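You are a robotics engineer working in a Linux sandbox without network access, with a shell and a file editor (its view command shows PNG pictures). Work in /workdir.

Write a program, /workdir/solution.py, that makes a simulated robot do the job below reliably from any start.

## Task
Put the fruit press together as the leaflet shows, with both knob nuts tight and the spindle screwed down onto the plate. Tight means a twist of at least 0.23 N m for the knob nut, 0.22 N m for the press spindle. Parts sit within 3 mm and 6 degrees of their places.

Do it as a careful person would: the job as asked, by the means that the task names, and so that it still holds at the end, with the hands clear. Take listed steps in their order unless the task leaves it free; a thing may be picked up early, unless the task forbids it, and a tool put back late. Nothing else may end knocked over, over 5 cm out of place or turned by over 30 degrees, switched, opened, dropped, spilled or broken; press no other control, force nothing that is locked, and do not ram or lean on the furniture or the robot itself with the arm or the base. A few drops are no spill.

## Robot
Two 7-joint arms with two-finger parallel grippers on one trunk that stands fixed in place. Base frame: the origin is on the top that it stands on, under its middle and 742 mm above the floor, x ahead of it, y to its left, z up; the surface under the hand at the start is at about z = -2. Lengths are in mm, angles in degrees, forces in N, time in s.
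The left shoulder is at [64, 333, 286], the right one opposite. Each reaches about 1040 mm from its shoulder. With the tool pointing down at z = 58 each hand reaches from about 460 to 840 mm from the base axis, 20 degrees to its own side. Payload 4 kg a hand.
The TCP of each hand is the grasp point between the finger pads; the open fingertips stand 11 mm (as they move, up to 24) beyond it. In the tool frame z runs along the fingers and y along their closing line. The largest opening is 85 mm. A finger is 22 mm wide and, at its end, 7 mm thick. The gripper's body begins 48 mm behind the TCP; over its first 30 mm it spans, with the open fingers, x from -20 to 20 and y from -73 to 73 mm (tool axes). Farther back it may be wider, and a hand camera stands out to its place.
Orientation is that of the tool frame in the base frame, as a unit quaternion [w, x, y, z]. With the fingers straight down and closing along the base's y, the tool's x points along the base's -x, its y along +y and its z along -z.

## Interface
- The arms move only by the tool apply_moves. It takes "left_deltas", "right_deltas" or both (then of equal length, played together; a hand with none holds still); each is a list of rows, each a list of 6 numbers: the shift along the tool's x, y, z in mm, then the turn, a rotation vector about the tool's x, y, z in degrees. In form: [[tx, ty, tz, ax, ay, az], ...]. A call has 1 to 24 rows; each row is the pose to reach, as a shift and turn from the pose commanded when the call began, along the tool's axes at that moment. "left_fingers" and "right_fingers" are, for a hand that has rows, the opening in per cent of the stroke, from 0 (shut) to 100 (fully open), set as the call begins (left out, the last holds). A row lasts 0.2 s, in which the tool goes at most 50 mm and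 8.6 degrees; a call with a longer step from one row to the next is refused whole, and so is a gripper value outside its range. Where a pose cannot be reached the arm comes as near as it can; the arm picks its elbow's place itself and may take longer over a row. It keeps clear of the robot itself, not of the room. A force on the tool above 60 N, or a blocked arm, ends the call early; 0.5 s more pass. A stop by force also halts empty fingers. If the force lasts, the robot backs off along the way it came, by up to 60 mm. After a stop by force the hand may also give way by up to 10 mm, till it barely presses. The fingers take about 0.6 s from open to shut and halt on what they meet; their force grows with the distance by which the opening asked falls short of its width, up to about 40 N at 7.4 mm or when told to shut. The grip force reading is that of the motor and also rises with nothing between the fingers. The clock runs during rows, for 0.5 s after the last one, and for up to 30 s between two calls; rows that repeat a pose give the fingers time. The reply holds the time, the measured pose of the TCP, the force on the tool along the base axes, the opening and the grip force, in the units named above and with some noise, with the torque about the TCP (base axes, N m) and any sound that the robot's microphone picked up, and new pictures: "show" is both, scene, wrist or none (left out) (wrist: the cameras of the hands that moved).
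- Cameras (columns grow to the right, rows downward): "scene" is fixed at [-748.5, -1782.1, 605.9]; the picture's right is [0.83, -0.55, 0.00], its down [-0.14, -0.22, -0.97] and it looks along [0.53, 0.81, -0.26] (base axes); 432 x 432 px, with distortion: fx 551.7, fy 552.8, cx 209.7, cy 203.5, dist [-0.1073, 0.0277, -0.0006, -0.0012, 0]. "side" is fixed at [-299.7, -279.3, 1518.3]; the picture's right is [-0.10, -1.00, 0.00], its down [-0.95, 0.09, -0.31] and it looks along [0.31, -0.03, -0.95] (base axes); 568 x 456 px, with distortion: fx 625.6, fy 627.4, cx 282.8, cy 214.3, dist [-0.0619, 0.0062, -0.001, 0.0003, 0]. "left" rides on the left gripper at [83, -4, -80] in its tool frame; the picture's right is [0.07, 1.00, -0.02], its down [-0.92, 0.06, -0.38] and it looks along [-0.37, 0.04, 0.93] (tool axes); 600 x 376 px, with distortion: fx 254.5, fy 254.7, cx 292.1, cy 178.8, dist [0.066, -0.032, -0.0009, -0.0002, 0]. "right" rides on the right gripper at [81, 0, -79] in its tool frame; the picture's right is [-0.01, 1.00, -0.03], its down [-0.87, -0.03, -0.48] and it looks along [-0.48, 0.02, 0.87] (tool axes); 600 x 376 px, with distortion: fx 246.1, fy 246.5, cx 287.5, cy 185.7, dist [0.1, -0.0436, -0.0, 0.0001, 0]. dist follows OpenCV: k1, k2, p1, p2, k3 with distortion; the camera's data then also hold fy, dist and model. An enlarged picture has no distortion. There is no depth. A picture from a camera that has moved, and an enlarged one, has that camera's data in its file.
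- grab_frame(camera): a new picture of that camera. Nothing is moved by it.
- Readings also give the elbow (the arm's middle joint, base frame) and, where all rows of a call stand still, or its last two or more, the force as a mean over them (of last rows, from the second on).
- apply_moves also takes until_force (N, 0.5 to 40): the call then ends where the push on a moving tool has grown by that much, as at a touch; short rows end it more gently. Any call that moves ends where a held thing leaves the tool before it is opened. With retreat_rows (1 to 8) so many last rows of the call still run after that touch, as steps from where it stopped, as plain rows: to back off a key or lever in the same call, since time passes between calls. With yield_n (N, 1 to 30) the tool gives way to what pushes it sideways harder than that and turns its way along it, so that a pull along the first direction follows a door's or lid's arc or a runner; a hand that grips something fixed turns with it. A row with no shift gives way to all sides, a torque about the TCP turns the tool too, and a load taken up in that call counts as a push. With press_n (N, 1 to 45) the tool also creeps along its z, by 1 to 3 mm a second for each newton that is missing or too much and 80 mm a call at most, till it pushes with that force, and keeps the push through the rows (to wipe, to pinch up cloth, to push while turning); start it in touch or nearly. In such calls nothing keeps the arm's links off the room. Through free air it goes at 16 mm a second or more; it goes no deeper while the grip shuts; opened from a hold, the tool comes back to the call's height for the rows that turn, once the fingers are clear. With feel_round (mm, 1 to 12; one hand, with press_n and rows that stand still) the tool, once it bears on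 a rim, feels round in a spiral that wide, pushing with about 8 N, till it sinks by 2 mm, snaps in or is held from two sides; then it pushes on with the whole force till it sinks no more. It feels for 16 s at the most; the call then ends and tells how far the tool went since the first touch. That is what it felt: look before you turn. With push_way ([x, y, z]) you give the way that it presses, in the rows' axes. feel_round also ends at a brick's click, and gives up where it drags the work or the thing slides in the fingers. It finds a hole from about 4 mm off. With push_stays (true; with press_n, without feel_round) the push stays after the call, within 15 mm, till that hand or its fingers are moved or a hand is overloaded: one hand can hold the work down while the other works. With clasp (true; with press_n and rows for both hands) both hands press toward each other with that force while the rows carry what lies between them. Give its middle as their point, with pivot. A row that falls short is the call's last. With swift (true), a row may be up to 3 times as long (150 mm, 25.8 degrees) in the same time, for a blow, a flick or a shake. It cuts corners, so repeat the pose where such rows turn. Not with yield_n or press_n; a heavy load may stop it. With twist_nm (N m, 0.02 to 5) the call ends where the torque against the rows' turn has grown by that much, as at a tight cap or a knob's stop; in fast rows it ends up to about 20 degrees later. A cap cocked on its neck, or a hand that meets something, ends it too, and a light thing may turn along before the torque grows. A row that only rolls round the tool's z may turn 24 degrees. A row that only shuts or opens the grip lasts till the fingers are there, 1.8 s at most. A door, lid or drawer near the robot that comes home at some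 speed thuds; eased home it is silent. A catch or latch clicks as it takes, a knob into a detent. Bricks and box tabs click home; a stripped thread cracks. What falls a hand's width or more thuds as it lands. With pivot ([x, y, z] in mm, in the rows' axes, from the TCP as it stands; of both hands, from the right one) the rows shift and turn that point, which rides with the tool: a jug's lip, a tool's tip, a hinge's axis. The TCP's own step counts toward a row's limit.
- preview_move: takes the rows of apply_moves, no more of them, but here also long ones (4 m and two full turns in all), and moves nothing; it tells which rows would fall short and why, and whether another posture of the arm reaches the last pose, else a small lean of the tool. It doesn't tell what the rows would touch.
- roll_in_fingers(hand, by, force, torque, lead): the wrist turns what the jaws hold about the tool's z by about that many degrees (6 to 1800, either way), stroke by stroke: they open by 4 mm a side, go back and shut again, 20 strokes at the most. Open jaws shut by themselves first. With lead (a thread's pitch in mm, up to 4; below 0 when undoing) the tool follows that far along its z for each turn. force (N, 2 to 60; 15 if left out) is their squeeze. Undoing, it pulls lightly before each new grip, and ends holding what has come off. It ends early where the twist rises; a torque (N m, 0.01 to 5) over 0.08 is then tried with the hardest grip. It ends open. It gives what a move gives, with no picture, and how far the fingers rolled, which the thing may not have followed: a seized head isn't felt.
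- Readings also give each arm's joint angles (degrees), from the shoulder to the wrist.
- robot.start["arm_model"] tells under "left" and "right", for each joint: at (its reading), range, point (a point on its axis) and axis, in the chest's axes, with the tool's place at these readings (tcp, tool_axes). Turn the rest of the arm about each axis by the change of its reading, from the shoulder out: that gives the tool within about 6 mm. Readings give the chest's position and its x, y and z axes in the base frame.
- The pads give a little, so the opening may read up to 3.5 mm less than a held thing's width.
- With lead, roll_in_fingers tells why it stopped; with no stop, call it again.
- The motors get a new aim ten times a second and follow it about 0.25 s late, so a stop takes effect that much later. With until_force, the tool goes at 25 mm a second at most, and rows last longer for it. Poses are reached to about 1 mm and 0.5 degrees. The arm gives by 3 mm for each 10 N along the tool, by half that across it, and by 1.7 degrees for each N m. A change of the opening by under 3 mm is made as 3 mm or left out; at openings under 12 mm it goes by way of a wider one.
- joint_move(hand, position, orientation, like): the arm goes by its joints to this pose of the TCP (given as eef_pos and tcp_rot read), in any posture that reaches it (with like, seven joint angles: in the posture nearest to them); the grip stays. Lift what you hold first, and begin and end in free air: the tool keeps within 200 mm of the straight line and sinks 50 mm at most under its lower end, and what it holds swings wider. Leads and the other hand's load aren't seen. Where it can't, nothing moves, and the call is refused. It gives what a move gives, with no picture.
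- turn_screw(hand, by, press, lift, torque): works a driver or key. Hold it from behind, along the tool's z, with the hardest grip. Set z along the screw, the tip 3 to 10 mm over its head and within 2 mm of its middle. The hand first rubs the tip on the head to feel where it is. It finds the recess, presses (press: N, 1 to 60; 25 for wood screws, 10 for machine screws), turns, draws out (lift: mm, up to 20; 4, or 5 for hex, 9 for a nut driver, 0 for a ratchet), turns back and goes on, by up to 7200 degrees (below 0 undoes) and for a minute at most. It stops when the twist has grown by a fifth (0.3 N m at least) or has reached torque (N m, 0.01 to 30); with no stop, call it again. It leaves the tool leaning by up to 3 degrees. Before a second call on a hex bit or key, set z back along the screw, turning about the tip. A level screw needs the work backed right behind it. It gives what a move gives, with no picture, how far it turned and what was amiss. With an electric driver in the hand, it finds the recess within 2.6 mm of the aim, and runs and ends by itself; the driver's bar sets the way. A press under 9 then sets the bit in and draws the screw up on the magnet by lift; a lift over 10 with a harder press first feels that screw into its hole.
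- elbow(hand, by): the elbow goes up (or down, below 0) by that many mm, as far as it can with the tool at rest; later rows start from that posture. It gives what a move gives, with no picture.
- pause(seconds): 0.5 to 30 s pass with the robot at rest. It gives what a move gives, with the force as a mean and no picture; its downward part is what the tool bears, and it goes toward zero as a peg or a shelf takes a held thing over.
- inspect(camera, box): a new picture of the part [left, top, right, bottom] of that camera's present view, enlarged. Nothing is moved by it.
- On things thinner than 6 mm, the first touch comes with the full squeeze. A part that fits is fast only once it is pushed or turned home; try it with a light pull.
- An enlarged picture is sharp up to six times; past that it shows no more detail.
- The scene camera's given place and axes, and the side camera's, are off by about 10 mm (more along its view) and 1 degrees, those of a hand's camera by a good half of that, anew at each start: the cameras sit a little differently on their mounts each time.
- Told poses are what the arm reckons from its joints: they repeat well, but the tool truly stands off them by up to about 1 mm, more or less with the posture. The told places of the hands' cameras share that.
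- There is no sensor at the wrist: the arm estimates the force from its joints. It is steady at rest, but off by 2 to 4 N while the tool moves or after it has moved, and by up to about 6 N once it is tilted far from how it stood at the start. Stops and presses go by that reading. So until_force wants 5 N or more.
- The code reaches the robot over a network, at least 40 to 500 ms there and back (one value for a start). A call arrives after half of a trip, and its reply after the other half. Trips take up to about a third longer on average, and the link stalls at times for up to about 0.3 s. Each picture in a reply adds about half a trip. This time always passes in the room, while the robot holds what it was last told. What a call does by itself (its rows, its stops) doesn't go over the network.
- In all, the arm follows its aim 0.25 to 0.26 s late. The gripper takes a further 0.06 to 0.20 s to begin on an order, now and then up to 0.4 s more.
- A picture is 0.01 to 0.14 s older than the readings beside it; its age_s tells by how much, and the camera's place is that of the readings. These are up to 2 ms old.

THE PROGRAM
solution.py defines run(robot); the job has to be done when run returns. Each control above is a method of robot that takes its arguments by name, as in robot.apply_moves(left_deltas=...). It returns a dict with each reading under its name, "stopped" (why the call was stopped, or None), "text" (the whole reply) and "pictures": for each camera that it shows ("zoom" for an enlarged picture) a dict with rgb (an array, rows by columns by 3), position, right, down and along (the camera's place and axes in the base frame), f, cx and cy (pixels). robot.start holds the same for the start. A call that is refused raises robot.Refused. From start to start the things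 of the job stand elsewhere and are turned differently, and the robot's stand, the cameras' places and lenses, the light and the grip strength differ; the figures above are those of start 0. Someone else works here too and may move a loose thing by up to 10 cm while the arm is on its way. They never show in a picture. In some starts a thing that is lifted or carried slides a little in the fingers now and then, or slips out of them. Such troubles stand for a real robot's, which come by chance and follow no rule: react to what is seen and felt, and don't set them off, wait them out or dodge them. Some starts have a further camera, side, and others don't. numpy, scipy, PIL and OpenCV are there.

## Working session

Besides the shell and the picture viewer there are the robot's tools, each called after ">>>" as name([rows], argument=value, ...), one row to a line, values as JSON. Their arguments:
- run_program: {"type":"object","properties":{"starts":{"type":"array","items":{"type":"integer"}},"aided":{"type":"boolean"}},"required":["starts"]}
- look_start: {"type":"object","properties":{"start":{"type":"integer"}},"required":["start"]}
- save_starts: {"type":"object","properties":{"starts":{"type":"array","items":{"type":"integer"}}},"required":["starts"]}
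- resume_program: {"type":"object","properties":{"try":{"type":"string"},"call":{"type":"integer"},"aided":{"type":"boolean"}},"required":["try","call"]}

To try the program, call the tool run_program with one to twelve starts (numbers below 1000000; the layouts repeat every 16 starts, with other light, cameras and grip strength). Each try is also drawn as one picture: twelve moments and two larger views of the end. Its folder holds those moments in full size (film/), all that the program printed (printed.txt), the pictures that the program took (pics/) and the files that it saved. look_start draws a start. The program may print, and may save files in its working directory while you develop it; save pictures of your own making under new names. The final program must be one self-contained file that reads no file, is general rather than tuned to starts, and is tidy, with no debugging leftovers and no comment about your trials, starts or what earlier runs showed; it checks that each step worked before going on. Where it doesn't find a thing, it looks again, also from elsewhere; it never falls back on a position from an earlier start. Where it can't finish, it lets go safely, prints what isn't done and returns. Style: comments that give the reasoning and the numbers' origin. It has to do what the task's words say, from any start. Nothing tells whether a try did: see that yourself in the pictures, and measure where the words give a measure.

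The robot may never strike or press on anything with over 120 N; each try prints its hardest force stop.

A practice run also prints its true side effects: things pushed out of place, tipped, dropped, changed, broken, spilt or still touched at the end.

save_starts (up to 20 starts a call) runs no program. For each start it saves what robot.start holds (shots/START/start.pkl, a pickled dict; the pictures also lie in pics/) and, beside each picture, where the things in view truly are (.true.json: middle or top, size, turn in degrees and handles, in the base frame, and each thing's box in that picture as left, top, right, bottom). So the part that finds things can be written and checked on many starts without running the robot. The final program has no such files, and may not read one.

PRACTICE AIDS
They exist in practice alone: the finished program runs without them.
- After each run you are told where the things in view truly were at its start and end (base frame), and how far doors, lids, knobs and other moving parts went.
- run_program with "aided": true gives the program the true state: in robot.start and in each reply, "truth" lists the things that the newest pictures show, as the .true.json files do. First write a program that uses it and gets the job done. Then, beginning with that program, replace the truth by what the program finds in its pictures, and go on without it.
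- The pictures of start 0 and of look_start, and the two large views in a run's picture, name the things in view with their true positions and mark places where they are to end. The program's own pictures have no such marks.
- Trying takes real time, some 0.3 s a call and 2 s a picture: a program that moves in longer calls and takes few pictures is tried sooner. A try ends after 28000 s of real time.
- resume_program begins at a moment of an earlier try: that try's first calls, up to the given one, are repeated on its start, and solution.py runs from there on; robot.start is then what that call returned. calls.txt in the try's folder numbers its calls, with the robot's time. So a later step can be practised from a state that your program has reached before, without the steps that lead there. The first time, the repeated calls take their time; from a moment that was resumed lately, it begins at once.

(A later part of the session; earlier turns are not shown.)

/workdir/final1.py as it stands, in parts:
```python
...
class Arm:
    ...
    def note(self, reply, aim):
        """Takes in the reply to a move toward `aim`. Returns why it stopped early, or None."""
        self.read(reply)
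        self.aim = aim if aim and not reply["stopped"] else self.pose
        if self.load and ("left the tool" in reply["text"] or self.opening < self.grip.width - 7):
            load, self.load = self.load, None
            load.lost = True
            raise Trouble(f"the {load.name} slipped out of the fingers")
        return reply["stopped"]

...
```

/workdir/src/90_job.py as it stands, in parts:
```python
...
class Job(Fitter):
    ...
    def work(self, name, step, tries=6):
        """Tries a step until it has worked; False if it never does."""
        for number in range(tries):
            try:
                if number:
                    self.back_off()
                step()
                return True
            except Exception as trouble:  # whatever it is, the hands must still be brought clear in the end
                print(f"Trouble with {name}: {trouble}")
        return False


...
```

View /workdir/runs/077_start2000/film.png

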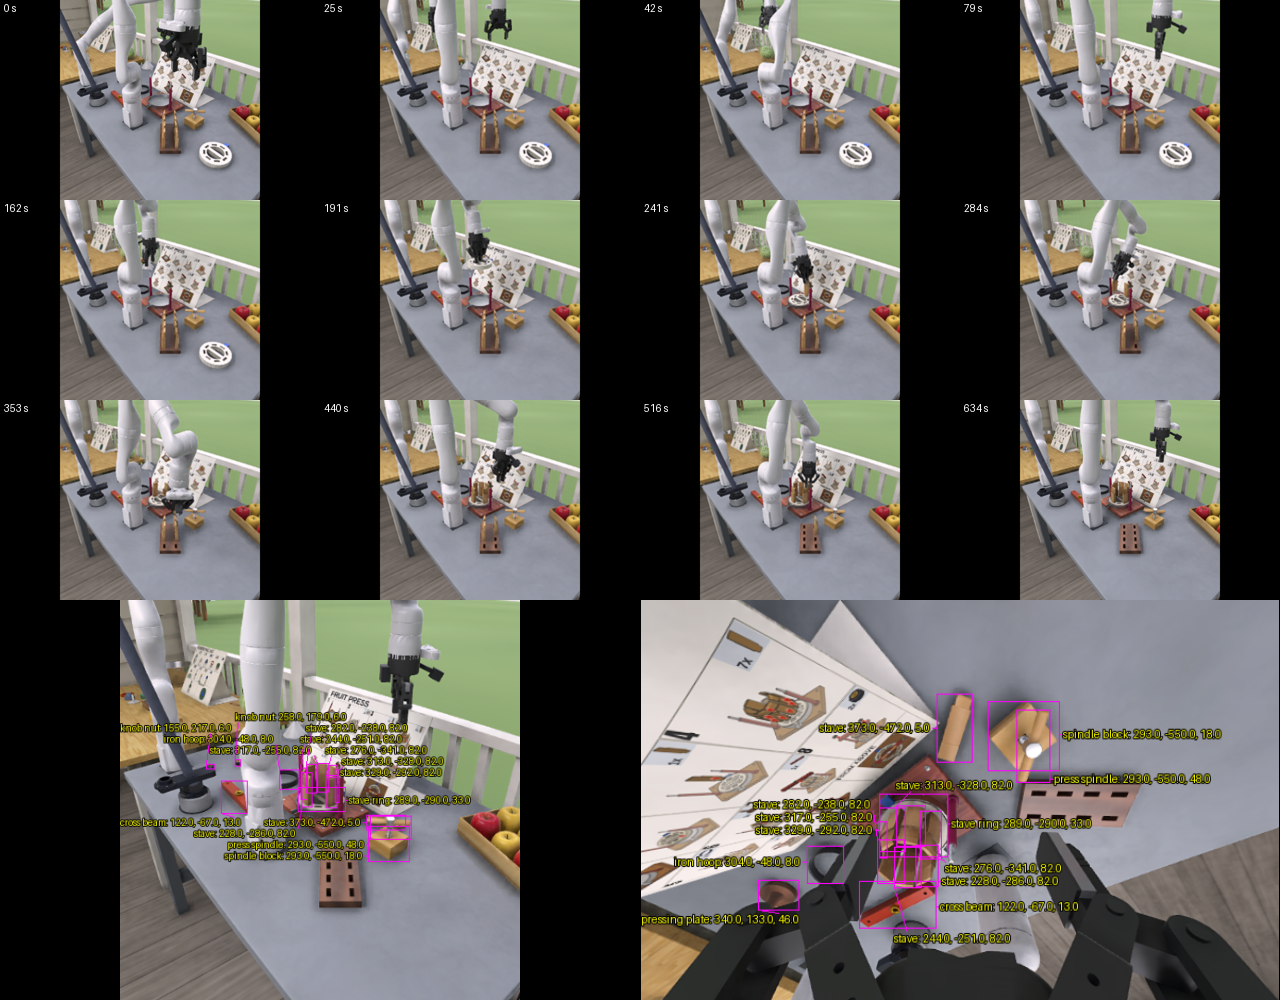

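View /workdir/runs/077_start2003/film.png

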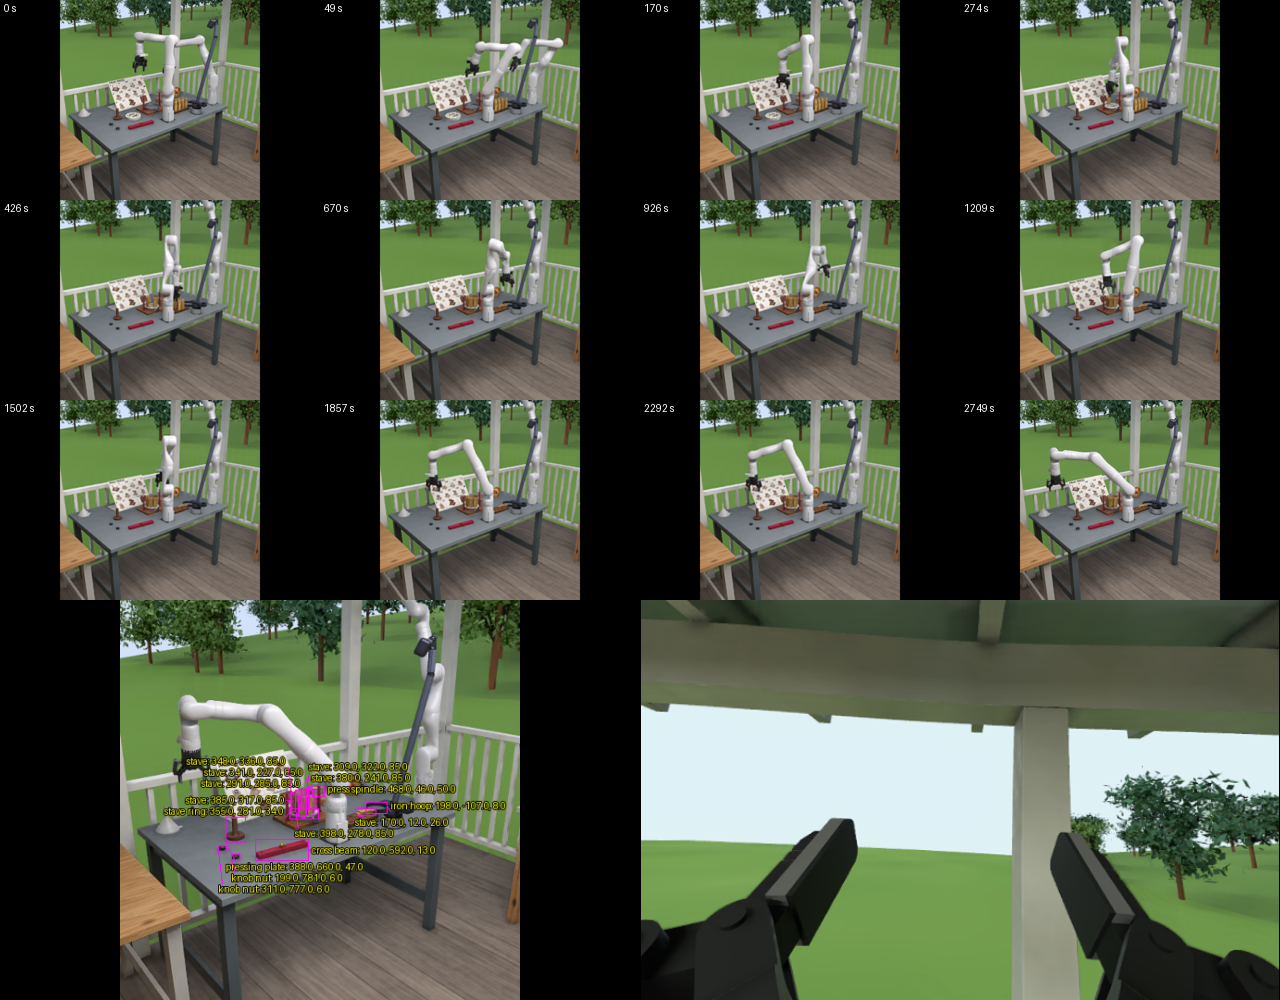

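```bash
cd /workdir && head -5 runs/077_start2000/calls.txt | cut -c1-300; grep -n -i "left the tool\|slip" runs/077_start200*/calls.txt | cut -c1-300; wc -l runs/077_start200*/calls.txt
```

```text
1 1.2 s apply_moves
2 4.0 s joint_move
3 6.6 s joint_move
4 8.8 s joint_move
5 11.1 s joint_move
   326 runs/077_start2000/calls.txt
  1115 runs/077_start2001/calls.txt
  1069 runs/077_start2002/calls.txt
  1288 runs/077_start2003/calls.txt
   998 runs/077_start2004/calls.txt
  1123 runs/077_start2005/calls.txt
   980 runs/077_start2006/calls.txt
   890 runs/077_start2007/calls.txt
  7789 total
```

```bash
cd /workdir && grep -l "slipped out" runs/*/printed.txt | while read f; do echo "$(dirname $f | cut -d/ -f2): $(grep 'slipped out' $f | sed 's/Trouble with //; s/ slipped out of the fingers//' | tr '\n' ';')"; done | tail -45; cat dev/knock.py; cat mk.sh; ls dev | tr '\n' ' '
```

```text
024_start2: the stave ring: the stave ring;
046_start4: knob nut 2: the knob nut;
046_start5: the plate: the pressing plate;
049_start8: the plate: the pressing plate;
049_start9: the beam: the cross beam;
051_start10: the stave ring: the stave ring;
057_start11: the plate: the pressing plate;the beam: the cross beam;
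058_start17: the stave ring: the stave ring;
060_start21: knob nut 2: the knob nut;
060_start27: the stave ring: the stave ring;knob nut 1: the knob nut;
067_start27: knob nut 2: the knob nut;
069_start29: the plate: the pressing plate;the plate: the pressing plate;the plate: the pressing plate;
069_start32: stave 4: the stave;
070_start32:     raise Trouble(f"the {load.name}");<run_path>.Trouble: the stave;
071_start41: knob nut 2: the knob nut;
072_start44: the beam: the cross beam;the beam: the cross beam;
072_start46: knob nut 1: the knob nut;
073_start39: the stave ring: the stave ring;
074_start39: k plate: the pressing plate;
075_start49: k stave: the stave;
075_start50: k nut: the knob nut;knob nut 1: the knob nut;
075_start51: the beam: the cross beam;
077_start2000: stave 6: the stave;
077_start2003: stave 8: the stave;
077_start2006: knob nut 1: the knob nut;
def knock(job,thing,roll,up):
    if getattr(thing,'knocked',0):return
    job.arrived(thing,Pose((9999,0,0)))
    for place in job.stopovers(Fallen(thing,90)) if thing is not job.beam else job.stopovers(thing):
        place=place._replace(pose=(place.pose@thing.rolled(roll)).raised(up))
        plan=job.choose(thing,place)
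        if plan:break
    else:
        _print('no knock plan',thing.name);return
    job.take(thing,plan);arm=plan.arm
    job.travel(arm,plan.goal.raised(25)@arm.hold.inverse());arm.go(arm.aim.raised(-25),6)
    job.release(arm,plan.grip.opening,30);thing.lost=thing.knocked=True
    arm.follow([arm.aim]*10)
    _print('knocked',thing.name,[(t['centre'],t['tilt']) for t in job.robot.grab_frame(camera=arm.name)['truth'] if t['name']==thing.name])
def drop_stave(job,n):
    if getattr(job,'dropped',0):return
    job.sort_staves(n);t=job.staves[n];job.arrived(t,Pose((9999,0,0)));plan=job.choose(t,job.slot(job.SLOTS[n]));job.take(t,plan)
    if int(job.press.pose.p[0])%2:plan.arm.hold=plan.arm.hold@Pose(R=turn(y=25))
    job.lay_down(plan.arm);job.dropped=1
def main(robot):
    job=Job(robot);S=job.steps()
    S[11:11]=[('k plate',lambda:knock(job,job.plate,72,4))]
    S[5:5]=[('k stave',lambda:drop_stave(job,3))]
    for s in S:
        if not job.work(*s,3):_print('Not done',s[0]);job.work('b',job.back_off,1)

#!/bin/bash
# mk.sh [experiment.py] : dev build ; mk.sh final : clean build
cd /workdir
if [ "$1" = final ]; then cat src/*.py > solution.py; else cat src/*.py dev/tail.py $1 > solution.py; fi
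python3 -m py_compile solution.py
a1.py a2.py a3.py a4.py ba.py ba2.py bare0.npy bare1.npy bare10.npy bare11.npy bare12.npy bare13.npy bare14.npy bare15.npy bare2.npy bare3.npy bare4.npy bare5.npy bare6.npy bare7.npy bare8.npy bare9.npy base.py cal.py d1.py d2.py d3.py d4.py data.py det0.pkl det1.pkl det11.pkl det12.pkl det13.pkl det14.pkl det2.pkl det3.pkl det4.pkl det5.pkl det6.pkl det7.pkl det8.pkl det9.pkl drop.py e1.py e2.py e3.py e4.py e5.py e6.py e7.py endstat.py f.py g1.py g2.py g3.py grab.py h.py knock.py l.sh leaf.pkl leaf0.npy leaf1.npy leaf10.npy leaf11.npy leaf12.npy leaf13.npy leaf14.npy leaf15.npy leaf2.npy leaf3.npy leaf4.npy leaf5.npy leaf6.npy leaf7.npy leaf8.npy leaf9.npy lean.py m.py m1.py m2.py m3.py m4.py m5.py mock.py mount0.npy mount1.npy mount11.npy mount12.npy mount13.npy mount14.npy mount2.npy mount3.npy mount4.npy mount5.npy mount6.npy mount7.npy mount8.npy mount9.npy n1.py n2.py n3.py o1.txt o2.txt p.sh pins.py q.py q1.py q2.py r0.pkl r1.pkl sift.pkl sl.py slides.npy slides.py slips.py st.py sv.py sv2.py sv3.py sv4.py sv5.py t1.py t2.py t3.py t4.py t5.py tail.py tip.py tip2.py tip3.py tip4.py tip5.py tipv.pkl tz.py w.py x.py z1.py z2.py z3.py z4.py z5.py 
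```

```bash
cd /workdir && cat src/30_edges.py; sed -n 1,200p dev/mock.py
```

```text
# ------------------------------------------------------------------------------ outlines
# An outline is an array with one row for each sample: its point, its direction and a cue.
# The inside lies to the left of the direction, and the cue holds the weights of red, green
# and blue by which the inside exceeds the outside. Differences survive any colour cast.

BRIGHT = np.array([0.4, 0.4, 0.4])
DARK = -BRIGHT
WARM = np.array([1.0, 0.0, -1.0])
RED = np.array([1.0, -1.0, 0.0])
YELLOW = np.array([0.0, 1.0, -1.0])
ANY = np.zeros(3)


def edge(points, directions, cue):
    return np.c_[points, unit(directions), np.tile(cue, (len(points), 1))]


def line(a, b, cue, step=3.0):
    a, b = np.array(a, float), np.array(b, float)
    count = max(2, int(round(np.linalg.norm(b - a) / step)))
    share = (np.arange(count)[:, None] + 0.75) / (count + 0.5)
    return edge(a + share * (b - a), np.tile(b - a, (count, 1)), cue)


def polygon(corners, cue, step=3.0):
    corners = np.array(corners, float)
    return np.vstack([line(a, b, cue, step) for a, b in zip(corners, np.roll(corners, -1, 0))])


def rectangle(centre, length, width, cue, yaw=0.0, step=3.0):
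    corners = np.array([(1, 1, 0), (-1, 1, 0), (-1, -1, 0), (1, -1, 0)]) * (length / 2, width / 2, 0)
    return polygon(upright(centre, yaw)(corners), cue, step)


def arc(centre, radius, cue, middle=0.0, span=360.0, count=36):
    a = np.radians(middle + span * ((np.arange(count) + 0.5) / count - 0.5))
    return edge(centre + radius * np.c_[np.cos(a), np.sin(a), 0 * a], np.c_[-np.sin(a), np.cos(a), 0 * a], cue)


def rod(a, b, radius, eye, cue, step=3.0):
    """The two flanks that a cylinder from a to b shows to the eye."""
    a, b = np.array(a, float), np.array(b, float)
    side = np.cross(unit(b - a), eye - a)
    if side @ side < 2 * radius ** 2:  # seen end on
        return np.empty((0, 9))
    side *= radius / np.sqrt(side @ side - radius ** 2)
    return np.vstack([line(a + side, b + side, cue, step), line(b - side, a - side, cue, step)])


def solid(sections, eye, step):
    """The silhouette and the sharp creases of a body lofted through level polygons."""
    faces = [sections[0][::-1], sections[-1]] + [
        np.array([lower[i - 1], lower[i], upper[i], upper[i - 1]])
        for lower, upper in zip(sections, sections[1:]) for i in range(len(lower))]
    normals = {}
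    for face in faces:
        area = np.cross(face, np.roll(face, -1, 0)).sum(0)
        if np.linalg.norm(area) > 1:
            normals.update({(tuple(a), tuple(b)): unit(area) for a, b in zip(face, np.roll(face, -1, 0))})
    lines = []
    for (a, b), normal in normals.items():
        beyond = normals.get((b, a), normal)
        if normal @ (eye - a) > 0 and (beyond @ (eye - a) <= 0 or normal @ beyond < 0.7 and a < b):
            lines.append(line(a, b, ANY, step if a[2] == b[2] else 2 * step))
    return np.vstack(lines)


def screened(edges, eye, inside):
    """For each sample, whether a body lies before it, and whether behind it; inside(points) tells the body."""
    sight = unit(eye - edges[:, :3])[:, None] * np.arange(1, 60)[:, None]
    return [inside(edges[:, None, :3] + way * sight).any(1) for way in (1, -1)]


def moved(outline, pose, scale=1.0):
    return np.c_[pose(scale * outline[:, :3]), outline[:, 3:6] @ pose.R.T, outline[:, 6:]]


def edges_near(view, outline, reach):
    """Searches `reach` mm to both sides of each sample for colour steps that suit its cue.

    Gives the samples' pixels, their outward normals in mm per pixel, and the offsets (mm)
    and strengths (0 to 1) of the best steps."""
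    pixels = view.project(outline[:, :3])
    along = unit(view.project(outline[:, :3] + 0.1 * outline[:, 3:6]) - pixels)
    out = np.c_[-along[:, 1], along[:, 0]]
    per_mm = view.f[0] / np.maximum((outline[:, :3] - view.eye.p) @ view.eye.R[:, 2], 30)
    spacing = np.maximum(0.5, reach * per_mm / 24)
    across = spacing[:, None, None] * np.arange(-28, 29)[:, None] * out[:, None]
    strip = pixels[:, None, None] + np.array([-2.4, -1.2, 0, 1.2, 2.4])[:, None, None] * along[:, None, None]
    profile = view.colours((strip + across[:, None]).reshape(len(pixels), -1, 2))
    profile = cv2.GaussianBlur(profile.reshape(len(pixels), 5, -1, 3).mean(1), (7, 1), 1.3)
    drop = profile[:, :-4] - profile[:, 4:]
    cue = outline[:, None, 6:]
    step = np.where(cue.any(-1), (drop * cue).sum(-1), 0.7 * np.linalg.norm(drop, axis=-1))
    before, here, after = step[:, :-2], step[:, 1:-1], step[:, 2:]
    place = np.arange(-25, 26) + 0.5 * (before - after) / np.minimum(before - 2 * here + after, -1e-6)
    # Steps under 3 grey levels are grain; from about 20 on, one is as good as another.
    height = np.where((here > before) & (here >= after), np.maximum(here - 3, 0), 0)
    height *= view.contains(pixels, 4)[:, None]
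    best = np.argsort(-height, axis=1)[:, :4]
    height, place = np.take_along_axis(height, best, 1), np.take_along_axis(place, best, 1)
    strength = height / (0.5 * height + 0.5 * height[:, :1] + 6)
    return pixels, out / per_mm[:, None], np.clip(place, -26, 26) * (spacing / per_mm)[:, None], strength


def settle(trace, views, spread, reach, fine=0.3):
    """Finds the x for which the outlines trace(x, view) lie on the edges of all views.

    `spread` is how far each entry of x may be from zero. The tolerance shrinks from `reach`
    to `fine` mm, so that the outline as a whole decides which edges are its own. Returns x
    and, for each view, the support (0 to 1) of each sample, NaN where it is out of sight."""
    spread = np.array(spread, float)
    x = np.zeros(len(spread))
    for width in (reach, max(reach / 3, 4 * fine)):
        slopes, offsets, strengths, seen = [], [], [], []
        for view in views:
            pixels, out, offset, strength = edges_near(view, trace(x, view), width)
            slopes.append(np.stack([100 * ((view.project(trace(x + nudge, view)[:, :3]) - pixels) * out).sum(1)
                                    for nudge in np.diag(spread / 100)], 1))
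            offsets.append(offset)
            strengths.append(strength)
            seen.append(view.contains(pixels, 4))
        slope, offset, strength = np.vstack(slopes), np.vstack(offsets), np.vstack(strengths)
        so_far, change = x / np.maximum(spread, 1e-9), np.zeros(len(x))
        for tolerance in np.r_[np.geomspace(width / 2, fine, 16), [fine] * 4]:
            miss = offset - (slope @ change)[:, None]
            pull = strength * np.exp(-0.5 * (miss / tolerance) ** 2)
            share = pull / (pull.sum(1, keepdims=True) + 0.3)
            # Neighbouring samples err alike, so five of them count as one against the spread.
            weighted = slope.T / (5 * tolerance ** 2)
            change += np.linalg.solve((weighted * share.sum(1)) @ slope + np.eye(len(x)),
                                      weighted @ (share * miss).sum(1) - so_far - change)
        x = x + change * spread
    support = np.where(np.concatenate(seen), (strength * (np.abs(miss) < 2 * fine)).max(1) > 0.3, np.nan)
    return x, np.split(support, np.cumsum([len(s) for s in seen])[:-1])


def weakest(view, outline, support):
    """The share of an outline that is supported, in the direction where it is least.

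    A plain mean would be content with a long part that has slid along its length."""
    along = unit(view.project(outline[:, :3] + 0.1 * outline[:, 3:6]) - view.project(outline[:, :3]))
    weights = (along @ np.array([heading(a)[:2] for a in range(0, 180, 15)]).T) ** 2
    return float((np.nan_to_num(support) @ weights / (weights.sum(0) + 1)).min())


from cal import *
import copy,data,builtins
G=data.__dict__
G['print']=lambda *a,**k:None
BASE={}
BASE=BY
def place(a,p):
    q=a.joints(p)
    if q is None or not a.reaches(p):raise Trouble('MOCK unreachable')
    if abs(q[6])>175:raise Trouble('MOCK q7')
    a.pose=a.aim=p;a.angles=q
    if a.load:a.load.pose=p@a.hold
def follow(a,poses,opening=None,**k):
    if opening is not None:a.opening=min(opening,85)
    for p in poses[::3]+poses[-1:]:place(a,p)
Arm.follow=follow
def swing(a,g):a.pose=a.aim=g;a.angles=a.joints(g);a.load and setattr(a.load,'pose',g@a.hold)
Arm.swing=swing
Arm.trim=lambda a,g,w=0:place(a,g)
Arm.shut=lambda a,t,g:setattr(a,'opening',g.width)
Arm.zoom=lambda *a:object()
def measure(s,arm,thing,spread,reach,frame=None,guesses=None,stances=(None,),fine=0):
    for st in stances:
        if st:arm.go(st,25)
    return thing.pose,1.0
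Bench.measure=measure
Bench.visible=lambda *a:np.zeros((20,9))
G['settle']=lambda tr,V,sp,r:(np.zeros(len(sp)),[0]*len(V));G['weakest']=lambda *a:1
def sink(s,arm,pl):place(arm,pl.pose.raised(pl.short)@arm.hold.inverse());return True
def catch(s,arm,pl):
    for a in range(0,pl.stroke+1,20):place(arm,pl.pose.spun(-a)@arm.hold.inverse())
    return True
Fitter.sink,Fitter.catch=sink,catch
def tighten(s,thing,seat):
    arm=s.arms[0];grip=min(thing.grips(), key=lambda grip: (grip.cost, abs(grip.pose.yaw)))
    thing.pose=upright((*thing.pose.p[:2],seat),bearing(thing.pose.p-arm.foot)+90);s.travel(arm,(thing.pose@grip.pose).raised(38),grip.opening)
    for a in range(0,181,30):
        place(arm,thing.pose.spun(-a)@grip.pose)
        g=s.gaps(arm,arm.pose,grip.opening,[o for o in s.obstacles(arm,thing) if not isinstance(o,(Press,Beam))])
        if g.min()<3:s.notes.append(f'tighten gap {g.min():.0f}')
    s.release(arm,grip.opening)
Fitter.tighten=tighten
def true_basket(s,lee):
    arm=s.arms[0];seat=s.press.at(z=Press.FLOOR+s.SHOULDERS);s.see_basket(arm,seat)
    if lee>1:return
    R=s.rng
    s.press_hoop(arm,seat,R.uniform(0,360),24);s.pinch_basket(arm,seat,R.uniform(0,360));s.centre_basket(arm,seat)
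    top=s.staves[R.integers(8)].pose(s.staves[0].height*UP);s.wipe_stave(arm,top,top+1);s.see_basket(arm,seat)
Job.true_basket=true_basket
_take=Fitter.take
def take(s,t,p):
    if p.arm is not s.arms[0]:s.notes.append('helper')
    if p.cost>25:s.notes.append(f'{t.name} cost {p.cost:.0f}')
    _take(s,t,p)
Fitter.take=take
_so=Fitter.stopovers
def so(s,t):return _so(s,t)
Fitter.stopovers=so
def gap(a,b):return min(a.distance(b.pose(b.rims())*(1,1,0)+a.pose.p[2]*UP).min(),b.distance(a.pose(a.rims())*(1,1,0)+b.pose.p[2]*UP).min())
class R:Refused=ZeroDivisionError
def bare(k):
    f=f'/workdir/dev/bare{k}.npy'
    if not os.path.exists(f):
        j,V=allviews(BY[k]);np.save(f,Chart(V,(-160,-950),(900,950)).bare(j.table))
    return np.load(f)
def form(t):
    r=getattr(t,'true',0);t.found(upright((*t.pose.p[:2],t.floor),t.pose.yaw) if r else t.pose,r);return True
Bench.recognise=lambda s,nut,views:form(nut)
Bench.spot=Bench.spot_nut=Bench.spot_holder=lambda s,arm,t,c:form(t)
Arm.look=lambda a:a.first
_tip=Job.tip_up
def tip(s,t):
    s.notes.append('tip');_tip(s,t);t.true=90*(t.true==180)
Job.tip_up=tip
_de=Job.detour
def de(s,t,p):s.notes.append('detour');return _de(s,t,p)
Job.detour=de
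_skim=Fitter.skim
def skim(s,arm,goal):
    a=apart(arm.aim.p,goal.p);_skim(s,arm,goal);s.sk.append(f'{arm.load.name[-4:-2]}{a:.0f}>{apart(arm.aim.p,goal.p):.0f}')
Fitter.skim=skim
def layout(seed):
    rng=np.random.default_rng(seed);j=ck(BASE[seed%16],'stavering');j.rng=rng;j.notes=[];j.sk=[];j.robot=R
    for t in j.things:t.lost=False;t.fallen=None;t.stood=t.pose
    j.chart=Chart([],(-160,-950),(900,950))
    for a in j.arms:a.home=a.station(0)
    L=[t for t in j.things if isinstance(t,Leaflet)][0];x=np.load(f"leaf{seed%16}.npy");L.pose,L.scale=upright(x[:3],x[3]),x[4]
    free=[t for t in j.things if isinstance(t,(Ring,Beam,Plate,Hoop,Rack,Block,Nut,Leaflet))]
    kids={t:[o for o in j.things if isinstance(t,Rack) and isinstance(o,Stave) or isinstance(t,Block) and isinstance(o,Spindle)] for t in free}
    fixed=[j.things[0]]+[Column(Pose(a.foot)) for a in j.arms]
    def move(t,d,yaw):
        M=Pose(t.pose.p+d,turn(z=yaw))@Pose(t.pose.p).inverse()
        for o in [t]+kids.get(t,[])+(j.studs if t is j.press else []):o.pose=M@o.pose
    def ok(t):
        return all(gap(t,o)>(-5 if o in fixed else 25 if not isinstance(o,Leaflet) and not isinstance(t,Leaflet) else 0) for o in free+fixed+[j.press] if o is not t) and t.pose.p[0]>-30
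    if seed>=16:
        for t in [j.press]+list(rng.permutation(free)):
            for _ in range(12):
                k=0.4 if isinstance(t,(Press,Leaflet)) else 1
                d,yaw=np.r_[rng.uniform(-70,70,2),0]*k,rng.uniform(-30,30)*k;move(t,d,yaw)
                if ok(t):break
                move(t,-d,-yaw)
    j.chart.bare=lambda z:bare(seed%16);j.map_table()
    a=j.arms[0];swing(a,a.station(0))
    return j,free,fixed
def go(seed):
    j,_,_=layout(seed);msgs=[]
    G['print']=lambda *a,**k:str(a[0]).startswith('Trouble') and msgs.append(a[0][13:])
    steps=[('posts',j.gauge_posts)]+j.steps()[1:]
    def fall(n):
        if isinstance(n,int):j.sort_staves(n);j.sk.append(f'n{n}');n=j.staves[n]
        n.true=int(j.rng.choice(list(n.rests)));f=n.lying(n.true);n.floor=j.table
        while True:
            p=j.press.pose.p+j.rng.uniform()*(n.pose.p-j.press.pose.p)*(1,1,0)+j.rng.normal(size=3)*(1,1,0)*(150 if isinstance(n,Nut) else 70)
            P=upright(p,j.rng.uniform(0,360))
            if j.clutter.query(p[:2])[0]>10 and min(o.distance(P(np.vstack([f.rims(),f.rims()/2]))).min() for o in j.obstacles(j.arms[0],n))>1:break
        n.pose=P;n.lost=True;j.sk.append(f'fell{n.true}@{p[0]:.0f},{p[1]:.0f}')
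    K=os.environ.get('FALL')
    if K:
        n=int(j.rng.integers(8));i,t={'n':(13,j.nuts[0]),'p':(11,j.plate),'b':(12,j.beam),'s':(2+n,n)}[K]
        steps=steps[:i]+[('f',partial(fall,t))]+steps[i:max(i+1,10)]
    while steps and j.work(*steps[0],4):del steps[0]
    return j,steps,msgs
if __name__=='__main__':
    if sys.argv[1]=='gaps':
        for k in range(16):
            j,free,fixed=layout(k);A=free+[j.press];L=[t for t in A if isinstance(t,Leaflet)][0];A.remove(L)
            print(k,round(min(gap(a,b) for a in A for b in A if a is not b)),round(min(gap(a,b) for a in A for b in fixed)),round(min(gap(a,L) for a in A)),round(gap(j.press,L)),end=' | ')
    else:
        for seed in range(*map(int,sys.argv[1:])):
            t=time.time();j,steps,msgs=go(seed)
            print(seed,'FAIL' if steps else 'ok',round(time.time()-t),dict(Counter(j.notes)) or '',dict(Counter(msgs)) or '',*(j.sk if steps or os.environ.get('SK') else ()),flush=True)
```

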